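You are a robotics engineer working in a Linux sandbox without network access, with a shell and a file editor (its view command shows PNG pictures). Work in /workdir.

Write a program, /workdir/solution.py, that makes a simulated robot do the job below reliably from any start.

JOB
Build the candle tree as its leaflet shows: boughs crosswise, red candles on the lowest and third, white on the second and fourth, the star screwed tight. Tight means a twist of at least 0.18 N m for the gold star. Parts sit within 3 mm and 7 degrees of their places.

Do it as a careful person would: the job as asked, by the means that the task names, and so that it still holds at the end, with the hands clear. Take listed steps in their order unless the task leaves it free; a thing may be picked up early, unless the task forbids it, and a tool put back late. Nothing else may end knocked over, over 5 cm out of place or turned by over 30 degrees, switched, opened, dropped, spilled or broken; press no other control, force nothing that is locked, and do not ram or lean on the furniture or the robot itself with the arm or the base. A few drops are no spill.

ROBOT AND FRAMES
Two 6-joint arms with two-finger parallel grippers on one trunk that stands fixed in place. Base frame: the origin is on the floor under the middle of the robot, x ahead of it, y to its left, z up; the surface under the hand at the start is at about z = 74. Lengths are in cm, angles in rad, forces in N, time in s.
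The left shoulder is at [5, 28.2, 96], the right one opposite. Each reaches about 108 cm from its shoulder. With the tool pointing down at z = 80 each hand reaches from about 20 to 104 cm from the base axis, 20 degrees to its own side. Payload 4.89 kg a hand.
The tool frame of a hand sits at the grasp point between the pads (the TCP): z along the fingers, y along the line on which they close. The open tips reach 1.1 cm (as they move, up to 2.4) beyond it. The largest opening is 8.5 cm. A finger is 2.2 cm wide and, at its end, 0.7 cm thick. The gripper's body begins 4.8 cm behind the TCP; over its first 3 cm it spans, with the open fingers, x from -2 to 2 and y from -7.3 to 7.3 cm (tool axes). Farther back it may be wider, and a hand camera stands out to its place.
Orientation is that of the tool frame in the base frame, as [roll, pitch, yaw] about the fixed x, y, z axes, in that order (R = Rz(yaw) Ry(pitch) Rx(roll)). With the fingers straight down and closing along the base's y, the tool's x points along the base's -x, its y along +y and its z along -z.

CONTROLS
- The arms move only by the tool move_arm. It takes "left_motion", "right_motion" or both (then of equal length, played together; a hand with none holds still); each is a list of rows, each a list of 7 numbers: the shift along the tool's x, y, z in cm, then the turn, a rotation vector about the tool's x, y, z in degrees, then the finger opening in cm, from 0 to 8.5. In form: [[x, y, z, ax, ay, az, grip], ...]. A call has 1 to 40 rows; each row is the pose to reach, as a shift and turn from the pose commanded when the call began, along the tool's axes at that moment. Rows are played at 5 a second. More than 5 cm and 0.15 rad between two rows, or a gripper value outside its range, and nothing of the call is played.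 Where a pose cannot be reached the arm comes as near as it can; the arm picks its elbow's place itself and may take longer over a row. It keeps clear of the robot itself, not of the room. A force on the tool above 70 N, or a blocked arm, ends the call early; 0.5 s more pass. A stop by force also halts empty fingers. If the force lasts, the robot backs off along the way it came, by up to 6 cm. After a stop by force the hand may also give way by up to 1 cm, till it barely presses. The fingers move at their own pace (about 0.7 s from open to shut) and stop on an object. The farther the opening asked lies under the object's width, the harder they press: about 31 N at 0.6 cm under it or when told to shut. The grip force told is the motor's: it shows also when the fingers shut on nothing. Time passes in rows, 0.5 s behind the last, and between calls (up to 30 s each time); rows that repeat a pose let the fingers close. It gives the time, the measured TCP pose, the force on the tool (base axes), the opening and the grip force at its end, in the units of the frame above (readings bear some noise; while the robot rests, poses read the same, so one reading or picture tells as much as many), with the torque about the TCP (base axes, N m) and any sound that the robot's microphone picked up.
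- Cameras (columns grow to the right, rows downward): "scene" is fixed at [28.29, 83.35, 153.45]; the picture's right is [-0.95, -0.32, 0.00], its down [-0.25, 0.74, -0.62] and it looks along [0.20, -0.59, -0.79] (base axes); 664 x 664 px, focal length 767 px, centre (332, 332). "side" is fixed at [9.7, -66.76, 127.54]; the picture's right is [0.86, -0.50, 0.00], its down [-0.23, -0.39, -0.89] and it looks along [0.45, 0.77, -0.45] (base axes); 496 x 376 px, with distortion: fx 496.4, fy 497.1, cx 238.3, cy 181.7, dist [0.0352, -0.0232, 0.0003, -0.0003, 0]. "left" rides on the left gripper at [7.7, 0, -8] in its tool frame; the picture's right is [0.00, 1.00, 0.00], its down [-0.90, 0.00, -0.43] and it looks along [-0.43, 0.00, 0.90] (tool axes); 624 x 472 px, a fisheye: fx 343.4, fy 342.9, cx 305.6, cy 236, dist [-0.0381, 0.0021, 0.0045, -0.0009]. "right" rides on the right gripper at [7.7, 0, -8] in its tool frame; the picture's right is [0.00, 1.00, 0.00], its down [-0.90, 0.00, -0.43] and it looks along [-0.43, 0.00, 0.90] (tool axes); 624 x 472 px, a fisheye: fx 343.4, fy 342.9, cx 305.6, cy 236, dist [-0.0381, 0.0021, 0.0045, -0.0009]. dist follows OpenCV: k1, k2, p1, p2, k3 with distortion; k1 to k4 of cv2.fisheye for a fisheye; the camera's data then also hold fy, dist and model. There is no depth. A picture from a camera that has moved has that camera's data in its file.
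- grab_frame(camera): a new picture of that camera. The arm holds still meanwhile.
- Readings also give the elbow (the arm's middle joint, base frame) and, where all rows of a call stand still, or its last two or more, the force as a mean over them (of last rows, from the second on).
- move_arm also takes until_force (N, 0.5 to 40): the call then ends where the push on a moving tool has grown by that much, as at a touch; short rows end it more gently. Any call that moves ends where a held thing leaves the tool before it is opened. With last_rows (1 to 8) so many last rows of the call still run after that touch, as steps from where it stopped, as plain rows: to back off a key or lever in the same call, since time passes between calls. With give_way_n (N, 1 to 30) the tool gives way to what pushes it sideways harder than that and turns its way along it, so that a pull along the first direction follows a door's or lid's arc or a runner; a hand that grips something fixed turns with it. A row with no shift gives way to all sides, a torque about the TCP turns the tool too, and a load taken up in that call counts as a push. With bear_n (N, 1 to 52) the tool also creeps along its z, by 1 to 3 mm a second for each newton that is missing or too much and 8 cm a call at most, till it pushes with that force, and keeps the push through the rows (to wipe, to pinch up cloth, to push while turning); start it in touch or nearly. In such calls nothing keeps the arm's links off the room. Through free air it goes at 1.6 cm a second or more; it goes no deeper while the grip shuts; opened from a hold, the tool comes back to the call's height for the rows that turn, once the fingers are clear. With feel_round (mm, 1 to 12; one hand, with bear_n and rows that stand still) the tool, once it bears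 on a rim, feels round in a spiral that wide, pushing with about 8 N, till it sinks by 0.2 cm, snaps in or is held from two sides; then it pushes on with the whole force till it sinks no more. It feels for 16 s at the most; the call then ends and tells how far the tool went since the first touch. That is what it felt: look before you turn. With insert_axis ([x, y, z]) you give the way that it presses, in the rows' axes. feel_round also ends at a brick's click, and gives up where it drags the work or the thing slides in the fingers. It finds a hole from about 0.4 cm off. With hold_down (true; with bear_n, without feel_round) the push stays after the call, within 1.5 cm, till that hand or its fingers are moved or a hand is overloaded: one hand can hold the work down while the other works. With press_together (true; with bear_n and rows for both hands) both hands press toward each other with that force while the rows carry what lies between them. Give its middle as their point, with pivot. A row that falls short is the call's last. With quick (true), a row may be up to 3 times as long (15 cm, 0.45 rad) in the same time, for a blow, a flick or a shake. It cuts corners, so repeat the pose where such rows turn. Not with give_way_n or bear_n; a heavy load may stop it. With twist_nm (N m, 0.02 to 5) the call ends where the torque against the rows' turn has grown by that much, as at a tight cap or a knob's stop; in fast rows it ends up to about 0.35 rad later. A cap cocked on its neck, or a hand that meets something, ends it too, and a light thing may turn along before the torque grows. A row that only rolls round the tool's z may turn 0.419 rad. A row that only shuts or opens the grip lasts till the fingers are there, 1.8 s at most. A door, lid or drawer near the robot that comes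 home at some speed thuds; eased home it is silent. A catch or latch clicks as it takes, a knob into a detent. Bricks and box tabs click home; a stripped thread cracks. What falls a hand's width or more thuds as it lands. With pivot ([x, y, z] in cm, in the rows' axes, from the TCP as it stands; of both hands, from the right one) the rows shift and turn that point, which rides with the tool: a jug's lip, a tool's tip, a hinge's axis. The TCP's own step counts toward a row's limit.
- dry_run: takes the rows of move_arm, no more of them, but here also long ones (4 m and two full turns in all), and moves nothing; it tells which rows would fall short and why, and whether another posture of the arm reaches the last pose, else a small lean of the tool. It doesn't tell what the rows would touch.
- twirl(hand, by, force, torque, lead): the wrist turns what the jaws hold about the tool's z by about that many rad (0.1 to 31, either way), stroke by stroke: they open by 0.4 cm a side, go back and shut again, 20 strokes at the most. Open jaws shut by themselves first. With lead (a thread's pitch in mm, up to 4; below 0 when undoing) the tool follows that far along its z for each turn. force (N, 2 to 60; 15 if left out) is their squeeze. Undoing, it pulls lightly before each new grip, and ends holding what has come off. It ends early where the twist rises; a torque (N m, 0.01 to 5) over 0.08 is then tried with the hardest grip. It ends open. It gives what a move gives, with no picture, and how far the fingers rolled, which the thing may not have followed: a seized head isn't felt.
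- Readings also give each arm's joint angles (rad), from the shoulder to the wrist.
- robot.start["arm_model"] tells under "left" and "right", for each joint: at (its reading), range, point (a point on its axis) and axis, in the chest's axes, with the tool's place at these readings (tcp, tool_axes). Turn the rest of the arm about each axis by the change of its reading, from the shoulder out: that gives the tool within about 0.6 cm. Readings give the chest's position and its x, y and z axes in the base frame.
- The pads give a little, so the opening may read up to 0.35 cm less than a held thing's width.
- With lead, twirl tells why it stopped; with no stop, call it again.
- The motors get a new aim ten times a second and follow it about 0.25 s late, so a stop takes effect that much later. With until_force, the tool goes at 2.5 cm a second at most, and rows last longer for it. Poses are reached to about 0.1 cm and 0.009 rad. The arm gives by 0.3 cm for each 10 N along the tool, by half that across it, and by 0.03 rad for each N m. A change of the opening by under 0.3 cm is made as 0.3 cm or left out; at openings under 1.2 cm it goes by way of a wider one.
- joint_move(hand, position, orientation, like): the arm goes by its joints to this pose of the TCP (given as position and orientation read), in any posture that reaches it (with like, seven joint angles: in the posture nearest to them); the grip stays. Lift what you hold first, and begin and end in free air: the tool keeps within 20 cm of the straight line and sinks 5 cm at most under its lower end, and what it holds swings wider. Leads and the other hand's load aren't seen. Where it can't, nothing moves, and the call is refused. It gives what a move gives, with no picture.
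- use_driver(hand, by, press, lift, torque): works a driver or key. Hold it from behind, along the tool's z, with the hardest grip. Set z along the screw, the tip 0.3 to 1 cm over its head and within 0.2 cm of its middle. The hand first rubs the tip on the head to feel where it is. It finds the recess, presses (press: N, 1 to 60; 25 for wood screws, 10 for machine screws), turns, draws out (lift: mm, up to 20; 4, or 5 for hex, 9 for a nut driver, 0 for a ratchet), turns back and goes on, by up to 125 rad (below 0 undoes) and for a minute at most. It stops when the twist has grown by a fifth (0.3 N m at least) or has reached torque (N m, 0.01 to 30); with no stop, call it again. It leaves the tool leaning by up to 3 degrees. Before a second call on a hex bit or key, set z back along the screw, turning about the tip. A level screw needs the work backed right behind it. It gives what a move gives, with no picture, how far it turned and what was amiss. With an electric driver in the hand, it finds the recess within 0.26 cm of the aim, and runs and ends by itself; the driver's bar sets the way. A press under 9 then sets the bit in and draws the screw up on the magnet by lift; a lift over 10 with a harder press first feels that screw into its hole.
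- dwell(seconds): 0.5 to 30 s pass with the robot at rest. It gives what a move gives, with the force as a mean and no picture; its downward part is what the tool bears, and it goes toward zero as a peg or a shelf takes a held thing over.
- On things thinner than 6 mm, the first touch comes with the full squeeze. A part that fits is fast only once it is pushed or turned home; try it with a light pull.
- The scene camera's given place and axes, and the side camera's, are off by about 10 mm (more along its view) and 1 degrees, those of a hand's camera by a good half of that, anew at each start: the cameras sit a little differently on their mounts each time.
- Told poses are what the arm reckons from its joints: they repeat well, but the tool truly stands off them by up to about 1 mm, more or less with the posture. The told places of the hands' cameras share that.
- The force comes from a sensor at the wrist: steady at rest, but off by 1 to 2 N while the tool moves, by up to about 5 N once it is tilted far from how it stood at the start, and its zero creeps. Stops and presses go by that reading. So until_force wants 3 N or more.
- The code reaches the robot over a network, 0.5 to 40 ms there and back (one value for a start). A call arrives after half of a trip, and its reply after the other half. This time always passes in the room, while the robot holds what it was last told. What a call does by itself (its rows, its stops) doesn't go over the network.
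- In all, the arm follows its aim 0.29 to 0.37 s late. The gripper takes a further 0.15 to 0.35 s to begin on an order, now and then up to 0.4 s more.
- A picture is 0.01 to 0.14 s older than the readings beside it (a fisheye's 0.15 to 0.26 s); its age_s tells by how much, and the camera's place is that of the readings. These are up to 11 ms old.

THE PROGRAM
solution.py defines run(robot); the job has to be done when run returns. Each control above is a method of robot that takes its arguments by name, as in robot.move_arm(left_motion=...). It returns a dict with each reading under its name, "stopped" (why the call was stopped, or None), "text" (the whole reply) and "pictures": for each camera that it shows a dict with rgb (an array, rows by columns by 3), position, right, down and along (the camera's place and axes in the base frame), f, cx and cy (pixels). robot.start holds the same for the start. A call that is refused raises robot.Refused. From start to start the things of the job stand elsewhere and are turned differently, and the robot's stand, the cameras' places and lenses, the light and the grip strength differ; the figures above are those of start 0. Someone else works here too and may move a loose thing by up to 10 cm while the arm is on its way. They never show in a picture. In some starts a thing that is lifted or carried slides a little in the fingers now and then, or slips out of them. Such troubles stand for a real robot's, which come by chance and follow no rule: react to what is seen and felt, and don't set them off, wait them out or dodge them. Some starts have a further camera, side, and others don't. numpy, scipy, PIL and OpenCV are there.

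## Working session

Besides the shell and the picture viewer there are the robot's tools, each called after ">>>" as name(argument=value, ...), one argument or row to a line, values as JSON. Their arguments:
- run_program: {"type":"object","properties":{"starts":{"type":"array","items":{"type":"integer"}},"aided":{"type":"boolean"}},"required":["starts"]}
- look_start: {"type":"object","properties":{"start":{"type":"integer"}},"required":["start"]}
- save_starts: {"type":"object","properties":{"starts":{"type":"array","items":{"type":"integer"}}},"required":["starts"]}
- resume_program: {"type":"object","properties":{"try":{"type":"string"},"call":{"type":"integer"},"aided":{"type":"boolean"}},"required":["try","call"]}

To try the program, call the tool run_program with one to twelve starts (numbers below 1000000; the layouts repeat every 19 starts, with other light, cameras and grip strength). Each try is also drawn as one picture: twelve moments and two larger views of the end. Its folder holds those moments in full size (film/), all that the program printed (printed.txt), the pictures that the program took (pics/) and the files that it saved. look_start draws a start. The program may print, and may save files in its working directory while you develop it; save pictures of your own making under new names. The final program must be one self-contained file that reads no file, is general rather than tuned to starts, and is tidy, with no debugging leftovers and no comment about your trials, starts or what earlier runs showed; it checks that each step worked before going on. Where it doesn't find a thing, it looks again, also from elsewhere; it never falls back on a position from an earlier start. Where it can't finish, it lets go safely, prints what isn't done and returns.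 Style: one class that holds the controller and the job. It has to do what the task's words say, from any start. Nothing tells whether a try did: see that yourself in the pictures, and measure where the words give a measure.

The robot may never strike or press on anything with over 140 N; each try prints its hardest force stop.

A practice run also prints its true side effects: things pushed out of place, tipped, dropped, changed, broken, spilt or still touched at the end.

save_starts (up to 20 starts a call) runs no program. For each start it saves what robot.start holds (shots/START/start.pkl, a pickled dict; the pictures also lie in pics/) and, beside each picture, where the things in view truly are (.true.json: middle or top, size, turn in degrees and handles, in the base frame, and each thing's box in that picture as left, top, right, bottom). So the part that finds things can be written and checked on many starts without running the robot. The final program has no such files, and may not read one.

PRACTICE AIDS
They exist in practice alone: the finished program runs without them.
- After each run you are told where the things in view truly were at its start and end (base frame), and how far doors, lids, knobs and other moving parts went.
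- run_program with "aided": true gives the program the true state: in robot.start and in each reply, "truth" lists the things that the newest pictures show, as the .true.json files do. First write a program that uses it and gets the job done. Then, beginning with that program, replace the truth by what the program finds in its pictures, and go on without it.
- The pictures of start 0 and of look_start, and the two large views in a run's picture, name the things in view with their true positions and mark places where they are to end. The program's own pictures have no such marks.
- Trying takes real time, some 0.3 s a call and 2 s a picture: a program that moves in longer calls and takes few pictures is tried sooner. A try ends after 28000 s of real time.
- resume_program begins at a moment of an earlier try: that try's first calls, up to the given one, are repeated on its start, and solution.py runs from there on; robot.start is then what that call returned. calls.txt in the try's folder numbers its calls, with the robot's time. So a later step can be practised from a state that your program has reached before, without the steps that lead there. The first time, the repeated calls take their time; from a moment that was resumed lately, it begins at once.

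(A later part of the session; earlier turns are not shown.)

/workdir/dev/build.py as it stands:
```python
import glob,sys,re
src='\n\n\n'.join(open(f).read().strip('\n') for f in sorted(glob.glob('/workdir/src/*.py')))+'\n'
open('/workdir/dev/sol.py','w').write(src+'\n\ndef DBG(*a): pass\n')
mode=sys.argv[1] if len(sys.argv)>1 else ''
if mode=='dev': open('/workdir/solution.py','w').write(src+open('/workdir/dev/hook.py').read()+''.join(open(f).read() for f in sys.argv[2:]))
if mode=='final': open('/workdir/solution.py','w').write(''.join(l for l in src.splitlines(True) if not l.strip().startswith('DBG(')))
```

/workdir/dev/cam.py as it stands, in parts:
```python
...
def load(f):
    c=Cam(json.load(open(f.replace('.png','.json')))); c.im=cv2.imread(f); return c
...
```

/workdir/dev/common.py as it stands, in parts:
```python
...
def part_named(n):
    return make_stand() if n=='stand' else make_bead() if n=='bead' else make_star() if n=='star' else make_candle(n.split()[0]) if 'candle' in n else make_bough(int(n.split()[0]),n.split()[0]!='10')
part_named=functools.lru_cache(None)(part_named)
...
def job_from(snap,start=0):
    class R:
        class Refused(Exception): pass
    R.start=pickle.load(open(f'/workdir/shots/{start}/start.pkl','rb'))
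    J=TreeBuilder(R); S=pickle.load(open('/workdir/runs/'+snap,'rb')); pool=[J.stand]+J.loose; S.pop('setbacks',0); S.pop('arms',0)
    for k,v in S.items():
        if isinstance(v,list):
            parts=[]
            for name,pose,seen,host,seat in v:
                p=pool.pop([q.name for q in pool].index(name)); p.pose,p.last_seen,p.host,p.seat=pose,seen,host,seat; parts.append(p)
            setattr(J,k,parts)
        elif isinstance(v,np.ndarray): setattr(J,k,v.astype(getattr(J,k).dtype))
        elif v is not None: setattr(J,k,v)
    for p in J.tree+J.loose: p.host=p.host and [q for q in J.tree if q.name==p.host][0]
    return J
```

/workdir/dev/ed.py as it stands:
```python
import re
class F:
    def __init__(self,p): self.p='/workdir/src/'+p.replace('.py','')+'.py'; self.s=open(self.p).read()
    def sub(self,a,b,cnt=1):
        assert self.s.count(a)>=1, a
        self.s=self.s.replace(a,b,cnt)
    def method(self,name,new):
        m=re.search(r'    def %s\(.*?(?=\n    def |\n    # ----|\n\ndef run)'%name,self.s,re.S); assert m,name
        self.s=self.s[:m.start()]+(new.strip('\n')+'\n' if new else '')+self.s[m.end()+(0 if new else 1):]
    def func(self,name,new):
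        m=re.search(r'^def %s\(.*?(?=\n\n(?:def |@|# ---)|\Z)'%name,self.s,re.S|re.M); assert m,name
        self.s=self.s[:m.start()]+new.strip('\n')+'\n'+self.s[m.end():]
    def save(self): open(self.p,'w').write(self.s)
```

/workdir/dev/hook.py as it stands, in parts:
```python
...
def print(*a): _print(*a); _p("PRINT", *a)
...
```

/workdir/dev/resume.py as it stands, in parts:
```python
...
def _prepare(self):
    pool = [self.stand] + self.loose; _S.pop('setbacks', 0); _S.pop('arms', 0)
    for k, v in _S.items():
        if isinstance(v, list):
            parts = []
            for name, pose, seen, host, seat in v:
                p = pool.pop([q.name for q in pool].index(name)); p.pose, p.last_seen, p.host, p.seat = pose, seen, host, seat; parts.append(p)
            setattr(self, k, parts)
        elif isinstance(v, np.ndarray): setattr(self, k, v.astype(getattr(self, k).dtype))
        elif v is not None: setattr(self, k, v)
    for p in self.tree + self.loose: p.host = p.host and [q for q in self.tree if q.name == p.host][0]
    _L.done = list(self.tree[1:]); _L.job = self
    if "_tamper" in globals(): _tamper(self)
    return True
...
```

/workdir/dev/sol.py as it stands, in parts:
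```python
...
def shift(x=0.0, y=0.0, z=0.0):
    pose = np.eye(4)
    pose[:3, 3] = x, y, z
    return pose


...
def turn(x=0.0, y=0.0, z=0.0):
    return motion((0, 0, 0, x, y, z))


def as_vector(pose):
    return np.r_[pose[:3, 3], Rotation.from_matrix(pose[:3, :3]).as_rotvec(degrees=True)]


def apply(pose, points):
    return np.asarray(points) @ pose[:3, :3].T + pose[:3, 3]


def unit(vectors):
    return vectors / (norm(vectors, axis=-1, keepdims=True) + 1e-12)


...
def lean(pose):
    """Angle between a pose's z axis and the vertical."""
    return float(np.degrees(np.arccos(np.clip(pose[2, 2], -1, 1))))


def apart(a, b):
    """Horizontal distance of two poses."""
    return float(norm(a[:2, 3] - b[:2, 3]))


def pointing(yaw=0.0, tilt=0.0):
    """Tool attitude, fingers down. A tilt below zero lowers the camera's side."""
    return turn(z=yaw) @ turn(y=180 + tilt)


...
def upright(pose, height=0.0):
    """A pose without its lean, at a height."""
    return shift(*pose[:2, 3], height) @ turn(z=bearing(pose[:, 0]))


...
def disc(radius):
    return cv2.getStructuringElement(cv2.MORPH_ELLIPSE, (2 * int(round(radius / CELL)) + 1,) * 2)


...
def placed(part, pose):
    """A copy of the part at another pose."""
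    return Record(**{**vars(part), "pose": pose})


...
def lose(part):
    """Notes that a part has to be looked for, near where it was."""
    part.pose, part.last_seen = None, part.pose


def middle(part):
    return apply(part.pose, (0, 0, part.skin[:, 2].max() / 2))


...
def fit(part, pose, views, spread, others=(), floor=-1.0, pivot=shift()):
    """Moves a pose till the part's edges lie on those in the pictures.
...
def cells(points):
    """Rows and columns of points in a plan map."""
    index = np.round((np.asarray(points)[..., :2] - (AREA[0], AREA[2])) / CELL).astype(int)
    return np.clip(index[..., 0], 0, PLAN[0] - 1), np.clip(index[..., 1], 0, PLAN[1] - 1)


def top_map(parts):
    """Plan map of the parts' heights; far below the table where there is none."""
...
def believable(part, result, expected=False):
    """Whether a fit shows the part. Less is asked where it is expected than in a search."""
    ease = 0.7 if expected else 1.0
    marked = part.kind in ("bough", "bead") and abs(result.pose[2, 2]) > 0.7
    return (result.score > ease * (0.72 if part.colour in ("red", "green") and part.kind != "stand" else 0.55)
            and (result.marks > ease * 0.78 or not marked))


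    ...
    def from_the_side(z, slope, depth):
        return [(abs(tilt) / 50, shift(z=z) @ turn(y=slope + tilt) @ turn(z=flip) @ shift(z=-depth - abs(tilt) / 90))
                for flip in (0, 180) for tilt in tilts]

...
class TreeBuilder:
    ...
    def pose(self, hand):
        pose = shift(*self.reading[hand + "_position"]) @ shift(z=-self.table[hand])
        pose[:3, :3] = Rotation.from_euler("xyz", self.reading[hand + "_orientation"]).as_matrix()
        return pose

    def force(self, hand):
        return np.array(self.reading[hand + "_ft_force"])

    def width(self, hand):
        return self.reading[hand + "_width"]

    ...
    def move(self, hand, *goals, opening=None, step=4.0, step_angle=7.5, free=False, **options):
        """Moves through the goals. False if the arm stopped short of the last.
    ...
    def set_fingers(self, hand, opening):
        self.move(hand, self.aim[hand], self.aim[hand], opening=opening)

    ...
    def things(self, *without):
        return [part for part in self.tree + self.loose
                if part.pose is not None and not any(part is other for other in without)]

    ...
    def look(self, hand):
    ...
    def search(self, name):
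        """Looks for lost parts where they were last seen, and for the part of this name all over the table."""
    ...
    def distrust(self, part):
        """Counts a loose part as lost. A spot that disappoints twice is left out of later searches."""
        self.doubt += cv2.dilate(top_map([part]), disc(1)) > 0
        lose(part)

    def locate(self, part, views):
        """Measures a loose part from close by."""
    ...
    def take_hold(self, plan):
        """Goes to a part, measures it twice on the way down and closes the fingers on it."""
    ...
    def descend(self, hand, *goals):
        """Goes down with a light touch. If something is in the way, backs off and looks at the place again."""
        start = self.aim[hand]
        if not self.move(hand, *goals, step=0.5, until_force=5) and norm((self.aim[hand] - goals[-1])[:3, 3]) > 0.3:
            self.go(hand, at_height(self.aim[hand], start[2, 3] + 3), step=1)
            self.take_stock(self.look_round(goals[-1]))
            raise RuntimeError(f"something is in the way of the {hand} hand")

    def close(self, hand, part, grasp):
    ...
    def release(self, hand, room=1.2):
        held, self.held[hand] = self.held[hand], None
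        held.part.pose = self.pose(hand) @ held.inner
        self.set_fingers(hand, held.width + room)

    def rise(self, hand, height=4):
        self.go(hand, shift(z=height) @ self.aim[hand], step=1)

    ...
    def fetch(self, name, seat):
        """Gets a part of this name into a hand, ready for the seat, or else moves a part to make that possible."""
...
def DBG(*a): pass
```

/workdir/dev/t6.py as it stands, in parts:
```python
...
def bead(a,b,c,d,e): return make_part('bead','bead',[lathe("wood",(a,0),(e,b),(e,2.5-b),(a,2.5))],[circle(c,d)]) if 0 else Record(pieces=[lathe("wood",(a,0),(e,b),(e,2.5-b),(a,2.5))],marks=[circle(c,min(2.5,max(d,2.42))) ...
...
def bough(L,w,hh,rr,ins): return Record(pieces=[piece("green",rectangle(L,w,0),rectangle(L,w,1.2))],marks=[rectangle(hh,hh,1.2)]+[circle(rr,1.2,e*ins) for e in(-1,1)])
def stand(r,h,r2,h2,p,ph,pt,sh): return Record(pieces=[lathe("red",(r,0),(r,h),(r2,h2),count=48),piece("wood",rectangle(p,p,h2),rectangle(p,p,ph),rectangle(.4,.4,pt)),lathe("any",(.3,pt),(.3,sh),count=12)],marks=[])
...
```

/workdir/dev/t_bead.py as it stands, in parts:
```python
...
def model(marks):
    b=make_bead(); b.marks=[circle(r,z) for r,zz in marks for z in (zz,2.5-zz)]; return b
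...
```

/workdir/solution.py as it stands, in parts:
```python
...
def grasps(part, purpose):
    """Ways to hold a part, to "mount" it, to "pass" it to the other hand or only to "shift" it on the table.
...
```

```bash
cd /workdir/dev; cat > e.py <<'E'
from ed import F
f=F('6_job')
f.sub('''            self.locate_bough(part.host, [self.look(hand)])
            error = inv(part.host.pose @ part.seat) @ self.pose(hand) @ held.inner
''','''            cup = self.measure_bough(part.host, [self.look(hand)]) @ part.seat
            error = inv(cup) @ self.pose(hand) @ held.inner
''')
f.sub('''            if error[2, 3] < 0.55:''','''            if error[2, 3] < (0.75 if lean(error) < 2.5 else 0.55):''')
f.method('locate_bough','''
    def measure_bough(self, bough, views):
        """The pose of a bough on the tree, where it has some play to swing and to see-saw."""
        result = fit(bough, bough.pose, views, (0.1, 0.1, 0.1, 1, 3, 3), self.things(bough))
        DBG("bough", as_vector(inv(bough.pose) @ result.pose), round(result.score, 2), round(result.marks, 2))
        if result.score < 0.4:
            raise RuntimeError(f"the {bough.name} does not show on the tree")
        return result.pose

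    def locate_bough(self, bough, views):
        change = self.measure_bough(bough, views) @ inv(bough.pose)
        for part in self.tree:
            if part is bough or part.host is bough:
                part.pose = change @ part.pose
''')
f.sub('''        def tool(rise):
            cup = part.host.pose @ part.seat
            return upright(cup, cup[2, 3] + rise) @ inv(held.inner)
''','''        def tool(rise):
            return shift(z=rise) @ plumb(part.host.pose @ part.seat) @ inv(held.inner)
''')
f.sub('self.fetch(name, host.pose @ seat)','self.fetch(name, plumb(host.pose @ seat))')
f.sub('goal, grip = host.pose @ seat, inv(held.inner)','goal, grip = plumb(host.pose @ seat), inv(held.inner)')
f.sub('''        scene.low &= self.doubt < 2
''','''        scene.low &= self.doubt < 2
        scene.ground[cv2.dilate(np.uint8(self.doubt >= 2), disc(2.5)) > 0] = 0
''')
f.sub('''        if abs(self.width(hand) - grasp.width + 0.1) > 0.4:
            self.set_fingers(hand, grasp.opening)
            lose(part)
''','''        askew = part.kind == "bead" and abs(grasp.tool[2, 1]) > 0.1  # it then turns in the fingers
        if not (-1.5 if askew else -0.5) < self.width(hand) - grasp.width < 0.3:
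            self.set_fingers(hand, grasp.opening)
            self.distrust(part)
''')
f.sub('''        if not parts:
            raise RuntimeError(f"no {name} was found")
''','''        if not parts:
            self.failures += 2  # the whole table has been searched twice
            raise RuntimeError(f"no {name} was found")
''')
f.save()
f=F('1_geometry')
f.sub('''def circle(''','''def plumb(pose):
    return upright(pose, pose[2, 3])


def circle(''')
f.save()
f=F('4_fit')
f.sub('''        results += [result for result in fits if believable(model, result)
                    and -0.7 <''','''        results += [result for result in fits if believable(model, result)
                    and allowed[cells(apply(result.pose, model.skin))].any()
                    and -0.7 <''')
f.save()
f=F('5_plan')
f.sub('''    def from_the_side(z, slope, depth):
        return [(abs(tilt) / 50, shift(z=z) @ turn(y=slope + tilt) @ turn(z=flip) @ shift(z=-depth - abs(tilt) / 90))
                for flip in (0, 180) for tilt in tilts]
''','''    def from_the_side(z, slope, depth, yaws=(0, 180)):
        return [(abs(tilt) / 50 + 0.2 * bool(yaw % 90),
                 shift(z=z) @ turn(y=slope) @ turn(z=yaw) @ turn(y=tilt) @ shift(z=-depth - abs(tilt) / 90))
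                for yaw in yaws for tilt in tilts]
''')
f.sub('''        width, ways = 3.0, [(tilt / 200, shift(z=1.35) @ pointing(0, -tilt) @ shift(z=-depth))
                            for tilt, depth in ((0, 1.5), (20, 1.7), (38, 1.88))]
        ways += from_the_side(1.25, 90, 1.4) * (purpose == "shift")
''','''        width, ways = None, [(tilt / 200, shift(z=1.35) @ pointing(0, -tilt) @ shift(z=-depth))
                             for tilt, depth in ((0, 1.5), (20, 1.7), (38, 1.88))]
        ways += from_the_side(1.25, 90, 1.4, range(0, 180, 30)) * (purpose == "shift")
''')
f.sub('''    return [Record(cost=cost + extra, tool=tool, width=width, opening=width + room)
            for cost, tool in ways for room, extra in ((1.6, 0), (0.8, 0.5))]
''','''    spans = [width or round(np.ptp(part.skin @ tool[:3, 1]), 1) for _, tool in ways]
    return [Record(cost=cost + extra, tool=tool, width=span, opening=span + room)
            for (cost, tool), span in zip(ways, spans) for room, extra in ((1.6, 0), (0.8, 0.5))]
''')
f.save()
E
python e.py; sed -i "s/_S.pop('arms', 0)/_S.pop('arms', 0); _S.pop('cleared', 0)/" resume.py; sed -i "s/S.pop('arms',0)/S.pop('arms',0); S.pop('cleared',0)/" common.py; cd ..; python dev/build.py none; grep -n "lying(" src/*.py | cut -c1-170
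```

```text
src/3_parts.py:101:def lying(part):
src/5_plan.py:130:        return [(0, tool(0.5 if lying(bough) else 4, -45, yaw=180))]
src/5_plan.py:151:        side_up = OVERTURNED if purpose != "mount" and lying(part) else shift()
src/5_plan.py:159:    elif purpose != "mount" and lying(part):
src/6_job.py:472:        elif not any(lying(part) and self.pass_over(part) or self.unblock(part, seat) for part in parts):
src/6_job.py:587:        return min((cost for grasp in grasps(part, "pass" if lying(part) else "mount") for hand in HANDS
src/6_job.py:625:            if handy and seat is not None and not lying(part):
```

```bash
cd /workdir/dev; cat > e.py <<'E'
from ed import F
f=F('4_fit')
f.sub('''                    and allowed[cells(apply(result.pose, model.skin))].any()
''','')
f.save()
E
python e.py; cd ..; python dev/resume.py runs/058_start116/snap17_726.pkl; wc -c solution.py; python -c "import ast;ast.parse(open('solution.py').read())"
```

```text
142193 solution.py
```

>>> resume_program(
  try="058_start116",
  call=726,
)

```text
start 116: the program ran to its end; ended at 1554 s after 168 calls; force stops 0; side effects: none; picture: runs/061_start116/film.png
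truly, at the start (base frame, cm): red tree stand middle [46.0, 18.0, 85.5], turned -168.0 degrees; longest green bough middle [45.4, 46.7, 74.6], turned 9.0 degrees; red candle middle [58.4, -5.8, 77.3], turned 82.0 degrees; red candle middle [62.2, -10.9, 77.3], turned 82.0 degrees; wooden bead middle [56.9, 1.2, 75.2], turned 28.0 degrees; long green bough middle [48.0, 54.8, 74.6], turned -2.0 degrees; white candle middle [57.1, -14.7, 77.3], turned 82.0 degrees; white candle middle [61.0, -19.8, 77.3], turned 82.0 degrees; wooden bead middle [45.8, 5.5, 75.2], turned 53.0 degrees; middle green bough middle [50.6, 39.0, 74.6], turned -3.0 degrees; red candle middle [56.5, -19.2, 77.3], turned 82.0 degrees; red candle middle [62.9, -6.4, 77.3], turned 82.0 degrees; wooden bead middle [51.0, -28.8, 75.2], turned -136.0 degrees; short green bough middle [46.2, 31.8, 74.6], turned 175.0 degrees; white candle middle [57.8, -10.2, 77.3], turned 82.0 degrees; white candle middle [61.6, -15.3, 77.3], turned 82.0 degrees
truly, at the end (base frame, cm): red tree stand middle [46.0, 18.0, 85.5], turned -168.0 degrees; longest green bough middle [46.0, 18.0, 77.8], turned -78.0 degrees; red candle middle [43.6, 29.2, 80.2], turned 145.0 degrees; red candle middle [44.5, 25.2, 87.6], turned 13.0 degrees; wooden bead middle [46.0, 17.9, 83.3], turned 171.0 degrees; long green bough middle [45.9, 18.0, 81.5], turned -168.0 degrees; white candle middle [51.2, 19.1, 91.3], turned 58.0 degrees; white candle middle [36.8, 16.0, 83.9], turned -35.0 degrees; wooden bead middle [46.0, 18.0, 79.6], turned 42.0 degrees; middle green bough middle [46.0, 17.9, 85.2], turned -78.0 degrees; red candle middle [48.3, 6.8, 80.2], turned 90.0 degrees; red candle middle [47.5, 10.7, 87.6], turned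 42.0 degrees; wooden bead middle [46.0, 18.0, 90.7], turned 9.0 degrees; short green bough middle [45.9, 17.9, 88.9], turned 12.0 degrees; white candle middle [55.1, 19.9, 83.9], turned 15.0 degrees; white candle middle [40.6, 16.8, 91.3], turned 88.0 degrees
The candle tree is built and its star is tight.
```

```bash
cd /workdir; grep -v "^    " runs/061_start116/log.txt | head -30 | cut -c1-200
```

```text
plan bead 0 None
aside bead [59.  34.   1.5] 2.34
locate bead 0.76 0.00
there 0.77 0.00 0.00
locate bead 0.85 0.00
there 0.85 0.00 0.00
closed bead None [-0.2 -0.9  0.3] 38.70
plan bead 4 ('left', 0.57, [array([ 59.58,  35.49,   2.81, -31.98,  44.94,  64.12]), array([ 46.21,  16.88,  22.03,  33.75, -27.22,  98.02])])
locate bead 0.54 0.00
there 0.56 0.00 0.00
locate bead 0.73 0.00
there 0.70 0.00 0.02
closed bead None [1.5 2.  0.6] 38.30
held [ 0.01  0.02 -0.09  0.    0.09  0.  ] 0.99 true None
held [ 0.01  0.01 -0.01  0.01  0.01  0.  ] 1.00 true None
  tree [ 0.   -0.02] 0.74 true None
thread True 21.05 [-0.5 -0.1 -0.2] [0. 0.] 0.09
thread True 20.35 [-0.5 -0.6  0.2] [0. 0.] 0.07
thread True 19.83 [-0.5  0.1  0.3] [0. 0.] 0.07
seated True -0.03 [ 0.  -0.3  1.5]
sits bead [ 0.01 -0.04 -0.09  0.45  1.05  0.49] 0.92 1.00
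ADDED bead None stand None t 1287 cpu 2
plan star 0 None
locate star 0.62 0.93
there 0.62 0.93 0.00
locate star 0.80 0.93
there 0.92 0.91 0.01
closed star None [ 0.4 -0.5  1. ] 38.50
held [-0.05 -0.08 -0.01 -0.09  2.59  0.04] 0.74 true None
pass [ 0.06  0.05  0.03 -0.07 -1.59  1.07] 0.79
```

```bash
cd /workdir; python dev/resume.py runs/058_start110/snap3_180.pkl
```

```text
(no output)
```

>>> resume_program(
  try="058_start110",
  call=180,
)

```text
start 110: the program ran to its end; ended at 1330 s after 579 calls; force stops 0; side effects: none; picture: runs/062_start110/film.png
truly, at the start (base frame, cm): red tree stand middle [34.8, 34.9, 85.5], turned 155.0 degrees; longest green bough middle [41.9, 53.6, 74.6], turned -1.0 degrees; red candle middle [48.1, 12.1, 77.3], turned 54.0 degrees; red candle middle [49.2, 5.8, 77.3], turned 54.0 degrees; wooden bead middle [31.8, -12.3, 75.2], turned -121.0 degrees; long green bough middle [44.1, 67.1, 74.6], turned -4.0 degrees; white candle middle [42.9, 4.8, 77.3], turned 54.0 degrees; white candle middle [43.9, -1.5, 77.3], turned 54.0 degrees; wooden bead middle [44.2, -8.2, 75.2], turned -81.0 degrees; middle green bough middle [46.4, 47.0, 74.6], turned 0.0 degrees; red candle middle [40.3, 1.1, 77.3], turned 54.0 degrees; red candle middle [51.8, 9.5, 77.3], turned 54.0 degrees; wooden bead middle [39.3, -11.9, 75.2], turned 0.0 degrees; short green bough middle [41.9, 59.8, 74.6], turned -1.0 degrees; white candle middle [45.5, 8.4, 77.3], turned 54.0 degrees; white candle middle [46.5, 2.2, 77.3], turned 54.0 degrees
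truly, at the end (base frame, cm): red tree stand middle [34.8, 34.9, 85.5], turned 155.0 degrees; longest green bough middle [34.8, 34.9, 77.8], turned -25.0 degrees; red candle middle [45.1, 30.0, 80.2], turned 116.0 degrees; red candle middle [41.4, 31.6, 87.6], turned 59.0 degrees; wooden bead middle [34.7, 34.9, 87.0], turned 49.0 degrees; long green bough middle [34.8, 34.9, 81.5], turned 65.0 degrees; white candle middle [30.8, 26.4, 83.9], turned 107.0 degrees; white candle middle [32.4, 30.0, 91.3], turned 86.0 degrees; wooden bead middle [34.8, 34.8, 94.4], turned 58.0 degrees; middle green bough middle [34.8, 34.9, 85.2], turned 154.0 degrees; red candle middle [28.1, 38.0, 87.6], turned -30.0 degrees; red candle middle [24.5, 39.8, 80.2], turned 56.0 degrees; wooden bead middle [34.8, 34.9, 90.7], turned 141.0 degrees; short green bough middle [34.8, 34.9, 88.9], turned 64.0 degrees; white candle middle [38.8, 43.4, 83.9], turned 16.0 degrees; white candle middle [37.2, 39.7, 91.3], turned 77.0 degrees
The candle tree is built and its star is tight.
```

```bash
cd /workdir; grep "planted\|sits.*candle" runs/062_start110/log.txt | cut -c1-120; python dev/resume.py runs/058_start112/snap17_745.pkl
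```

```text
planted [0. 0. 0.] [ 0.01 -0.04  0.46  0.23  1.01 -0.06] []
sits red candle [ 0.01  0.01  0.01 -0.15  0.69  0.13] 1.00 0.00
planted [0. 0. 0.] [-0.01  0.02  0.14  0.1  -0.41 -0.37] []
sits white candle [-0.    0.    0.03 -0.15 -0.07 -0.03] 0.85 0.00
planted [0. 0. 0.] [-0.05  0.02  0.16  0.03 -1.08  0.09] []
sits white candle [ 0.    0.01  0.06 -0.22  0.16 -0.01] 0.96 0.00
planted [0. 0. 0.] [ 0.05  0.02  0.18  0.27 -0.68 -0.41] []
sits red candle [ 0.01  0.    0.06 -0.17  0.69 -0.  ] 0.94 0.00
planted [0. 0. 0.] [ 0.09  0.03  0.13 -0.02 -0.35  0.4 ] []
sits red candle [ 0.01  0.02  0.1  -0.15  0.15  0.05] 0.96 0.00
planted [0. 0. 0.] [-0.   -0.02  0.18 -0.11 -0.07 -0.16] []
sits white candle [ 0.01 -0.02  0.09  0.04  0.38 -0.1 ] 0.69 0.00
planted [0. 0. 0.] [-0.03 -0.    0.18 -0.26 -0.01 -0.03] []
sits white candle [ 0.   -0.01  0.06  0.12  0.72  0.05] 0.92 0.00
sits red candle [-0.01  0.01 -0.03 -0.55  0.73  0.1 ] 0.97 0.00
sits red candle [ 0.   -0.01  0.04 -0.09  0.33 -0.02] 0.94 0.00
sits white candle [-0.02  0.01  0.12 -0.31 -0.8  -0.07] 0.80 0.00
sits white candle [-0.02  0.01  0.12 -0.35 -0.36 -0.03] 0.74 0.00
sits red candle [ 0.   -0.    0.01 -0.1   0.23  0.04] 0.98 0.00
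sits red candle [ 0.01  0.02  0.13 -0.59 -0.17  0.01] 0.95 0.00
sits white candle [-0.01  0.01  0.14  0.17  0.21 -0.2 ] 0.77 0.00
sits white candle [ 0.   -0.01  0.11  0.06  0.03  0.06] 0.84 0.00
```

>>> resume_program(
  try="058_start112",
  call=745,
)

```text
start 112: the program ran to its end; ended at 3099 s after 1325 calls; force stops 0; side effects: tr base on the floor; tr bough0 on the floor; tr candle0a on the floor; tr candle0b on the floor; tr bead0 on the floor; tr bough1 on the floor; picture: runs/063_start112/film.png
truly, at the start (base frame, cm): red tree stand middle [56.8, 7.2, 85.5], turned -75.0 degrees; longest green bough middle [50.2, 34.9, 74.6], turned -15.0 degrees; red candle middle [55.2, -6.5, 77.3], turned 102.0 degrees; red candle middle [60.6, -9.9, 77.3], turned 102.0 degrees; wooden bead middle [43.3, 5.8, 75.2], turned -18.0 degrees; long green bough middle [47.5, 52.8, 74.6], turned 175.0 degrees; white candle middle [57.1, -15.3, 77.3], turned 102.0 degrees; white candle middle [62.5, -18.7, 77.3], turned 102.0 degrees; wooden bead middle [39.3, -8.8, 75.2], turned 22.0 degrees; middle green bough middle [53.7, 21.6, 74.6], turned -14.0 degrees; red candle middle [58.1, -19.7, 77.3], turned 102.0 degrees; red candle middle [59.6, -5.5, 77.3], turned 102.0 degrees; wooden bead middle [67.8, -29.4, 75.2], turned -152.0 degrees; short green bough middle [39.8, 44.3, 74.6], turned -174.0 degrees; white candle middle [56.2, -10.9, 77.3], turned 102.0 degrees; white candle middle [61.5, -14.3, 77.3], turned 102.0 degrees
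truly, at the end (base frame, cm): red tree stand middle [28.1, 80.2, 3.5], turned 175.0 degrees; longest green bough middle [29.7, 77.7, 4.4], turned -142.0 degrees; red candle middle [61.0, 98.8, 0.7], turned 149.0 degrees; red candle middle [76.4, 116.0, 0.7], turned -2.0 degrees; wooden bead middle [51.2, 90.4, 1.4], turned -149.0 degrees; long green bough middle [27.1, 105.8, 0.6], turned 55.0 degrees; white candle middle [50.8, 68.8, 0.7], turned -98.0 degrees; white candle middle [52.2, 82.6, 0.7], turned -10.0 degrees; wooden bead middle [15.3, 118.5, 1.5], turned -122.0 degrees; middle green bough middle [39.5, 79.9, 0.6], turned -95.0 degrees; red candle middle [52.6, 53.9, 74.7], turned 140.0 degrees; red candle middle [28.2, 85.5, 0.7], turned -146.0 degrees; wooden bead middle [-4.0, 92.2, 1.5], turned 143.0 degrees; short green bough middle [39.3, 117.6, 0.6], turned 60.0 degrees; white candle middle [-75.1, 124.0, 0.7], turned -90.0 degrees; white candle middle [54.6, 44.3, 74.7], turned 168.0 degrees
Trying again: no bead was found.
Trying again: the stand is not where it was.
Trying again: the stand is not where it was.
Trying again: the stand is not where it was.
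Trying again: the stand is not where it was.
Trying again: the stand is not where it was.
Trying again: the stand is not where it was.
Trying again: the stand is not where it was.
Trying again: the stand is not where it was.
Trying again: the stand is not where it was.
The job is not done: the stand is not where it was.
Not on the tree: star, bead
```

```bash
cd /workdir; grep -v "^     \|^    cand\|^    fit\|^    look" runs/063_start112/log.txt | cut -c1-190 | awk '!/^    mv/ || /HEARD|heard|force|block/' | head -40; grep -n "HEARD" runs/063_start112/log.txt | head
```

```text
stock ['bead'] cpu 16
stock ['bead'] cpu 34
PRINT Trying again: no bead was found.
stock ['bead'] cpu 48
stock [] cpu 61
plan bead 28 ('left', -0.61, [array([ 42.21,   5.43,   4.9 ,  10.05, -36.14,  12.69]), array([ 54.7 ,   7.11,  22.03,  33.64, -27.3 ,  97.68])])
locate bead 0.59 1.00
there 0.57 1.00 0.00
locate bead 0.54 1.00
there 0.46 1.00 0.02
closed bead None [ 0.1 -2.5  0.2] 37.60
held [-0.01  0.01 -0.28 -0.    0.27  0.  ] 0.38 true None
held [-0.01 -0.   -0.28 -0.    0.22  0.  ] 0.36 true None
  tree [ 0.01 -0.36] 0.07 true None
    mv l t1692 c305 [37. 63. 38.] e [ 0.03 -0.02 -0.09 -0.49  0.06 -0.09] F [-0.4, 0.5, -13.6] w 3.01  heard: thud, thud, thud
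HEARD heard: thud, thud, thud
stock [] cpu 65
PRINT Trying again: the stand is not where it was.
    mv l t1721 c324 [38.   47.64  3.45] e [-2.65 -0.07 -3.41  0.41  0.41 -0.1 ] F [-1.8, 3.5, 1.0] w 3.01 stopped in row 3 (left hand): the force 
    mv l t1723 c325 [38.01 47.58  7.71] e [-0.1  -0.09 -0.03  0.18  0.11 -0.21] F [-0.7, 1.4, -1.0] w 4.19  heard: thud, thud, thud, thud
HEARD heard: thud, thud, thud, thud
stock ['bead'] cpu 71
stock ['bead'] cpu 87
stock ['bead'] cpu 103
  tree [ 0.06 -0.07] 0.06 true None
stock [] cpu 109
PRINT Trying again: the stand is not where it was.
  tree [ 0.04 -0.14] 0.05 true None
stock [] cpu 115
PRINT Trying again: the stand is not where it was.
  tree [-0.07  0.17] 0.05 true None
stock [] cpu 120
PRINT Trying again: the stand is not where it was.
stock ['bead'] cpu 129
stock ['bead'] cpu 142
stock ['bead'] cpu 157
  tree [-0.05  0.04] 0.05 true None
stock [] cpu 163
PRINT Trying again: the stand is not where it was.
  tree [ 0.04 -0.05] 0.05 true None
323:HEARD heard: thud, thud, thud
359:HEARD heard: thud, thud, thud, thud
```

View /workdir/runs/063_start112/film.png

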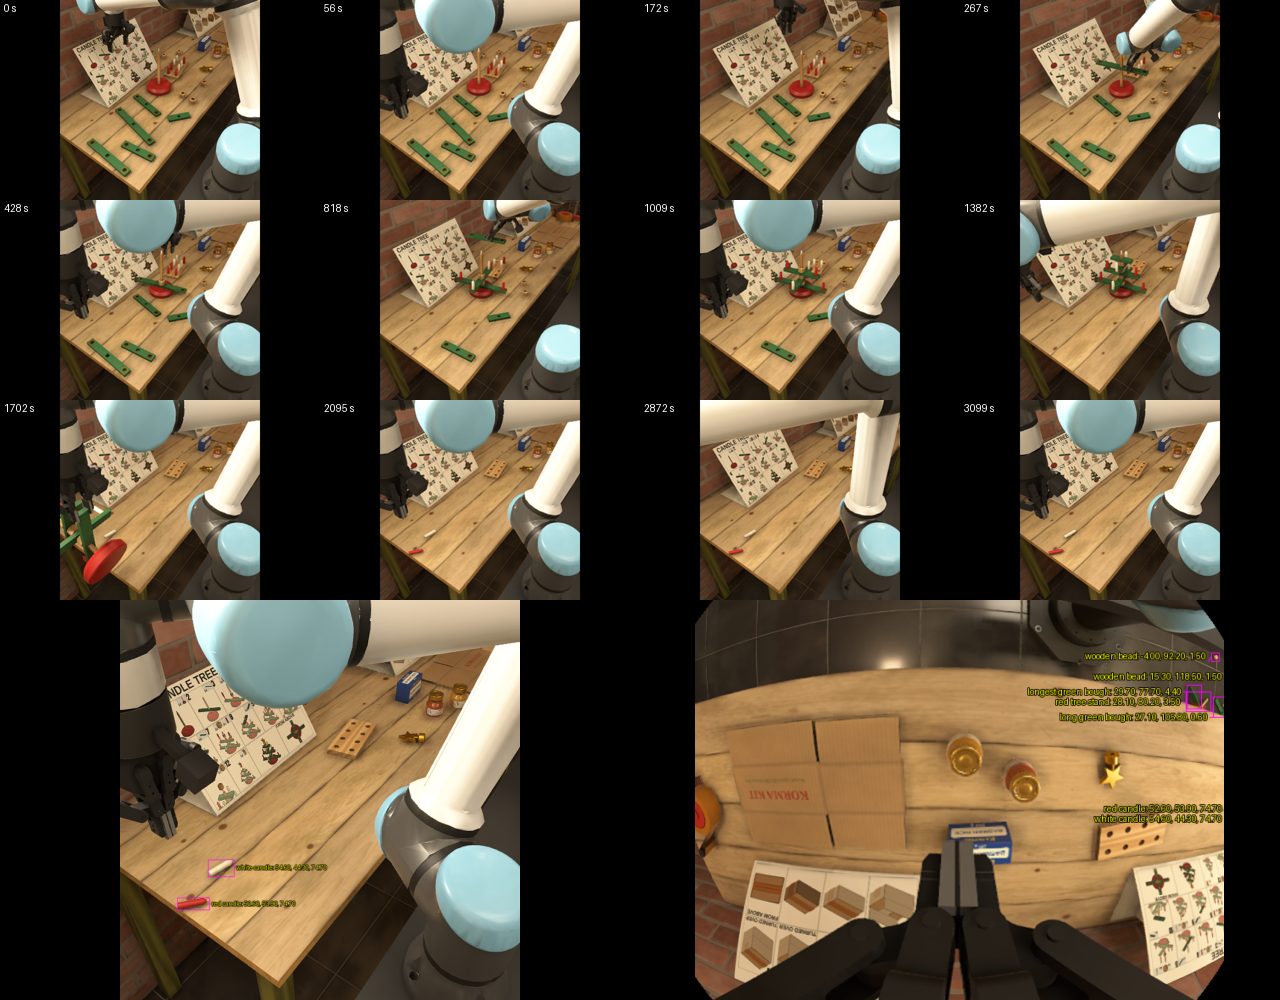

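```bash
cd /workdir; python - <<'E'
import glob,re,numpy as np
rows=[]
for f in sorted(glob.glob('runs/0[4-6]*/log.txt')):
    L=open(f).read().split('\n')
    F=lambda l: np.array(eval(re.search(r'F (\[[^\]]*\])',l).group(1)))
    for i,l in enumerate(L):
        if l.startswith('closed') and 'stand' not in l:
            j=max(k for k in range(i) if L[k].startswith('    look')) if any(x.startswith('    look') for x in L[:i]) else None
            if j is None or any(x.startswith('pass') for x in L[j:i]): continue
            b=[x for x in L[:j] if x.startswith('    mv')][-1]
            a=[x for x in L[i:] if x.startswith('    mv')][0]
            rows.append((f.split('/')[1],l.split()[1:3],F(a)-F(b)))
n=np.array([np.linalg.norm(r[2]) for r in rows]); z=np.array([r[2][2] for r in rows])
print(len(n),np.percentile(n,[50,90,99,99.9]),np.percentile(z,[0.1,1,50,99,99.9]))
for k in np.argsort(-n)[:8]: print(rows[k])
E
sed -n 275,325p runs/063_start112/log.txt | cut -c1-200
```

```text
1332 [1.00249378 1.56843871 2.103282   2.39933398] [-2.3    -1.9    -0.8     0.369   0.8338]
('063_start112', ['bead', 'None'], array([ 3.3,  0.6, -7.9]))
('051_start87', ['red', 'candle'], array([-0.5, -0.5, -2.3]))
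('046_start66', ['22', 'cm'], array([ 0.6,  0.2, -2.3]))
('047_start6', ['red', 'candle'], array([ 2.2, -0.1, -0.8]))
('047_start2', ['red', 'candle'], array([-0.4, -1.4, -1.8]))
('051_start87', ['bead', 'None'], array([ 0.6,  0. , -2.2]))
('046_start62', ['26', 'cm'], array([ 0. , -0.5, -2.2]))
('047_start6', ['white', 'candle'], array([-0.8,  0.6, -2. ]))
    cand bead 0 [ 44.25 -39.75] (0.35, 0.41)
    cand bead 0 [42.75  8.25] (0.62, 0.95)
    cand bead 0 [44.  3.] (0.17, 0.1)
stock [] cpu 61
     stand [54.46  8.24 11.55] 0 None
     26 cm bough [54.5   8.2   3.78] 0 None
     bead [54.46  8.24  5.65] 0 None
     red candle [43.35  5.8   6.08] 0 None
     red candle [65.63 10.61  6.18] 0 None
     22 cm bough [54.5   8.28  7.46] 0 None
     bead [54.46  8.24  9.35] 0 None
     white candle [52.59 17.47  9.87] 0 None
     white candle [56.44 -0.94  9.75] 0 None
     18 cm bough [54.55  8.36 11.17] 0 None
     bead [54.46  8.24 13.05] 0 None
     red candle [47.32  6.8  13.53] 0 None
     red candle [61.79  9.9  13.52] 0 None
     14 cm bough [54.49  8.29 14.85] 1 None
     bead [54.46  8.24 16.75] 0 None
     white candle [53.4  13.56 17.23] 1 None
     white candle [55.64  3.   17.16] 1 None
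     10 cm bough [54.46  8.24 18.6 ] 0 None
     star [ 45.01 -22.59   1.04] 97 None
     bead [43.26  5.87  3.31] 6 None
    mv r t1652 c285 [ 37. -51.  38.] e [ 0.12  0.06  0.01 -0.02 -0.    0.21] F [0.0, -0.5, -0.6] w 0.00 
plan bead 28 ('left', -0.61, [array([ 42.21,   5.43,   4.9 ,  10.05, -36.14,  12.69]), array([ 54.7 ,   7.11,  22.03,  33.64, -27.3 ,  97.68])])
    mv l t1656 c287 [42.21  5.43 28.1 ] e [ 0.07  0.04  0.07 -0.05  0.12 -0.06] F [0.2, 0.5, 0.5] w 4.59 
    mv l t1662 c288 [42.21  5.43 14.9 ] e [ 0.    0.04  0.    0.07  0.18 -0.05] F [0.0, 0.3, 0.8] w 4.59 
    look 92
locate bead 0.59 1.00
there 0.57 1.00 0.00
    mv l t1664 c291 [42.28  5.52 14.82] e [-0.08  0.03 -0.03 -0.04 -0.3   0.18] F [0.3, -0.1, 0.3] w 4.59 
    mv l t1668 c292 [42.28  5.52  8.82] e [-0.02 -0.    0.01 -0.04 -0.3   0.18] F [-0.2, -0.2, 0.2] w 4.59 
    look 93
locate bead 0.54 1.00
there 0.46 1.00 0.02
    mv l t1671 c295 [42.18  5.52  4.94] e [-0.01  0.01  0.   -0.05  0.03  0.06] F [-0.2, 0.6, 0.2] w 4.59 
    mv l t1673 c296 [42.18  5.52  4.94] e [ 0.01 -0.07 -0.03  0.45  0.08  0.63] F [0.1, -2.5, 0.2] w 3.07 
closed bead None [ 0.1 -2.5  0.2] 37.60
    mv l t1676 c297 [39.25  4.88  8.24] e [0.07 0.03 0.37 0.05 0.71 0.31] F [3.1, 0.4, -7.7] w 3.01 
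    mv l t1683 c299 [57.15  7.6  28.45] e [ 0.05 -0.    0.07  0.02  0.13  0.29] F [-1.6, 1.3, -14.4] w 3.01 
    look 94
held [-0.01  0.01 -0.28 -0.    0.27  0.  ] 0.38 true None
    mv l t1685 c302 [52.25  6.57 28.45] e [ 0.11  0.   -0.01  0.21  0.13  0.16] F [-0.2, 1.9, -14.9] w 3.01 
    look 95
held [-0.01 -0.   -0.28 -0.    0.22  0.  ] 0.36 true None
  tree [ 0.01 -0.36] 0.07 true None
    mv l t1692 c305 [37. 63. 38.] e [ 0.03 -0.02 -0.09 -0.49  0.06 -0.09] F [-0.4, 0.5, -13.6] w 3.01  heard: thud, thud, thud
HEARD heard: thud, thud, thud
    mv r t1697 c306 [56.97  8.24 33.01] e [-0.05  0.06  0.1   0.08  0.14  0.09] F [0.3, -0.5, -0.6] w 0.00 
    look 96
```

```bash
cd /workdir/dev; cat > e.py <<'E'
from ed import F
f=F('6_job')
f.sub('''        """Goes to a part, measures it twice on the way down and closes the fingers on it."""
''','''        """Goes to a part, measures it twice on the way down and grips it. Gives the force that the empty hand felt."""
''')
f.sub('''        self.locate(part, views)
        self.descend(hand, shift(z=3) @ part.pose @ grasp.tool, part.pose @ grasp.tool)
        self.close(hand, part, grasp)
''','''        self.locate(part, views)
        free = self.force(hand)
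        self.descend(hand, shift(z=3) @ part.pose @ grasp.tool, part.pose @ grasp.tool)
        self.close(hand, part, grasp)
        return free
''')
f.method('pick','''
    def pick(self, plan):
        """Takes hold of a part and lifts it, first drawing it out if it lies under a bough."""
        hand, free = plan.hand, self.take_hold(plan)
        tool, roof = self.aim[hand], cv2.dilate(top_map(self.tree[1:]), disc(0.5))
        points = apply(tool @ self.held[hand].inner, plan.part.skin)
        outward, drawn = unit((tool - self.stand.pose)[:3, 3] * (1, 1, 0)), np.array([0, 0, 0.3])
        while (roof[cells(points + drawn)] > points[:, 2].max()).any() and norm(drawn) < 20:
            drawn += 0.5 * outward
        self.move(hand, *(shift(*drawn) @ shift(z=z) @ tool for z in (0, 3)), step=0.5, until_force=15)
        if norm(self.force(hand) - free) > 5:
            self.move(hand, shift(*drawn) @ tool, tool, step=0.5, until_force=25)
            self.release(hand)
            self.distrust(plan.part)
            self.rise(hand)
            raise RuntimeError(f"the {plan.part.name} does not come free")
''')
f.save()
f=F('4_fit')
f.sub('''def read_scene(views):''','''def overlaps(part, others):
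    """Whether a part would lie partly inside another, as when the cup in a bough is taken for a bead."""
    points = apply(part.pose, part.skin[::3])
    depths = [(apply(inv(other.pose), points) @ item.planes[:, :3].T + item.planes[:, 3]).max(1)
              for other in others for item in other.pieces]
    return np.min(depths, initial=0) < -0.45


def read_scene(views):''')
f.sub('''            centre = middle(placed(model, result.pose))
            if missing and all(norm(centre - middle(part)) > 2.5 for part in known if part.colour == model.colour):
''','''            seen = placed(model, result.pose)
            new = all(norm(middle(seen) - middle(part)) > 2.5 for part in known if part.colour == model.colour)
            DBG("    overlap", model.name, middle(seen), new and overlaps(seen, known))
            if missing and new and not overlaps(seen, known):
''')
f.save()
E
python e.py; cd ..; python dev/build.py none; cd dev; python - <<'E'
from common import *
import glob,re
# would the check have rejected any real part in past runs?
bad=0;n=0
for snap in sorted(glob.glob('/workdir/runs/0[45]*/snap*.pkl')):
    S=pickle.load(open(snap,'rb'))
    if not (re.search(r'snap(1|9|17)_',snap)): continue
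    T=[placed(part_named(nm),p) for nm,p,*_ in S['tree'] if p is not None]
    P=[placed(part_named(nm),p) for nm,p,*_ in S['loose'] if p is not None]
    for p in P:
        n+=1
        o=[q for q in P+T if q is not p and apart(q.pose,p.pose)<25]
        if overlaps(p,o): bad+=1; print(snap,p.name,middle(p))
print(n,bad)
J=job_from('058_start112/snap17_745.pkl')
t=time.time();print(overlaps(placed(part_named('bead'),shift(43.26,5.87,3.31-1.25)),J.things()),overlaps(placed(part_named('26 cm bough'),shift(43.26,35.87,0)),J.things()),time.time()-t)
E
```

```text
1782 0
True False 0.014954090118408203
```

```bash
cd /workdir; python dev/resume.py runs/058_start112/snap17_745.pkl
```

```text
(no output)
```

>>> resume_program(
  try="058_start112",
  call=745,
)

```text
start 112: the program ran to its end; ended at 2877 s after 513 calls; force stops 0; side effects: none; picture: runs/064_start112/film.png
truly, at the start (base frame, cm): red tree stand middle [56.8, 7.2, 85.5], turned -75.0 degrees; longest green bough middle [50.2, 34.9, 74.6], turned -15.0 degrees; red candle middle [55.2, -6.5, 77.3], turned 102.0 degrees; red candle middle [60.6, -9.9, 77.3], turned 102.0 degrees; wooden bead middle [43.3, 5.8, 75.2], turned -18.0 degrees; long green bough middle [47.5, 52.8, 74.6], turned 175.0 degrees; white candle middle [57.1, -15.3, 77.3], turned 102.0 degrees; white candle middle [62.5, -18.7, 77.3], turned 102.0 degrees; wooden bead middle [39.3, -8.8, 75.2], turned 22.0 degrees; middle green bough middle [53.7, 21.6, 74.6], turned -14.0 degrees; red candle middle [58.1, -19.7, 77.3], turned 102.0 degrees; red candle middle [59.6, -5.5, 77.3], turned 102.0 degrees; wooden bead middle [67.8, -29.4, 75.2], turned -152.0 degrees; short green bough middle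 [39.8, 44.3, 74.6], turned -174.0 degrees; white candle middle [56.2, -10.9, 77.3], turned 102.0 degrees; white candle middle [61.5, -14.3, 77.3], turned 102.0 degrees
truly, at the end (base frame, cm): red tree stand middle [54.5, 8.2, 85.5], turned -78.0 degrees; longest green bough middle [54.5, 8.2, 77.8], turned -168.0 degrees; red candle middle [65.7, 10.6, 80.2], turned 127.0 degrees; red candle middle [47.3, 6.7, 87.6], turned 113.0 degrees; wooden bead middle [54.5, 8.2, 87.0], turned -18.0 degrees; long green bough middle [54.5, 8.2, 81.5], turned -78.0 degrees; white candle middle [53.4, 13.5, 91.3], turned 54.0 degrees; white candle middle [56.5, -1.0, 83.9], turned 102.0 degrees; wooden bead middle [54.5, 8.3, 90.7], turned 139.0 degrees; middle green bough middle [54.5, 8.2, 85.2], turned 12.0 degrees; red candle middle [61.7, 9.8, 87.6], turned 112.0 degrees; red candle middle [43.4, 5.8, 80.2], turned 56.0 degrees; wooden bead middle [54.5, 8.2, 79.6], turned -80.0 degrees; short green bough middle [54.5, 8.2, 88.9], turned -78.0 degrees; white candle middle [52.6, 17.4, 83.9], turned 99.0 degrees; white candle middle [55.6, 2.9, 91.3], turned 55.0 degrees
Trying again: there is no room to handle the bead.
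Trying again: there is no room to handle the bead.
Trying again: there is no room to handle the bead.
Trying again: there is no room to handle the bead.
Trying again: no bead was found.
Trying again: no bead was found.
The job is not done: no bead was found.
Not on the tree: star, bead
```

```bash
cd /workdir; grep "overlap\|PRINT\|^plan\|^stock\|^locate" runs/064_start112/log.txt | cut -c1-150 | uniq | head -50
```

```text
    overlap bead [68.53 10.95  2.84] False
    overlap bead [68.51 10.86  2.88] False
    overlap bead [68.53 10.77  2.63] False
stock [] cpu 16
plan bead 0 None
PRINT Trying again: there is no room to handle the bead.
plan bead 0 None
PRINT Trying again: there is no room to handle the bead.
plan bead 0 None
PRINT Trying again: there is no room to handle the bead.
plan bead 0 None
PRINT Trying again: there is no room to handle the bead.
stock ['bead'] cpu 21
stock ['bead'] cpu 35
stock ['bead'] cpu 51
PRINT Trying again: no bead was found.
stock ['bead'] cpu 67
stock ['bead'] cpu 83
PRINT Trying again: no bead was found.
stock ['bead'] cpu 98
stock ['bead'] cpu 114
PRINT The job is not done: no bead was found.
PRINT Not on the tree: star, bead
```

```bash
cd /workdir/dev; python - <<'E'
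from common import *
b=placed(part_named('bead'),shift())
print([g.width for g in grasps(b,'mount')], sorted({(g.width,round(g.opening,2)) for g in grasps(b,'shift')}), type(grasps(b,'mount')[0].opening))
E
cd ..; rm -rf src_bak_065; cp -r src src_bak_065; python dev/build.py final; ls /tmp/unused.py && python /tmp/unused.py; awk 'length>120' solution.py; grep -n "DBG\|open(\|pickle\|truth" solution.py; python -m pyflakes solution.py 2>&1 | head; wc -l solution.py; sed -n 1,30p solution.py
```

```text
[np.float64(3.0), np.float64(3.0), np.float64(3.0), np.float64(3.0), np.float64(3.0), np.float64(3.0)] [(np.float64(2.5), np.float64(3.3)), (np.float64(2.5), np.float64(4.1)), (np.float64(3.0), np.float64(3.8)), (np.float64(3.0), np.float64(4.6)), (np.float64(3.4), np.float64(4.2)), (np.float64(3.4), np.float64(5.0)), (np.float64(3.6), np.float64(4.4)), (np.float64(3.6), np.float64(5.2))] <class 'numpy.float64'>
/tmp/unused.py
unused def __init__
attrs never read set()
python3.13: No module named pyflakes
1963 solution.py
"""Builds the candle tree.

Lengths are in cm, angles in degrees and poses are 4 x 4 matrices. Places are in the robot's base
frame, except that heights count from the table's top.
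"""
import functools
import itertools
from types import SimpleNamespace as Record

import cv2
import numpy as np
from numpy.linalg import inv, norm
from scipy import ndimage
from scipy.optimize import least_squares
from scipy.spatial import ConvexHull
from scipy.spatial.distance import cdist
from scipy.spatial.transform import Rotation

HANDS = ("left", "right")
OTHER = {"left": "right", "right": "left"}
SIDE = {"left": 1, "right": -1}
TABLE = 74.0  # above the floor, until it has been measured
AREA = (20.0, 100.0, -65.0, 85.0)  # x and y limits of the region that is searched
CELL = 0.25  # of plan maps
PLAN = (int((AREA[1] - AREA[0]) / CELL), int((AREA[3] - AREA[2]) / CELL))
CAMERA = np.array([7.7, 0.0, -8.0])  # in the tool frame


# ---------------------------------------------------------------- geometry
```

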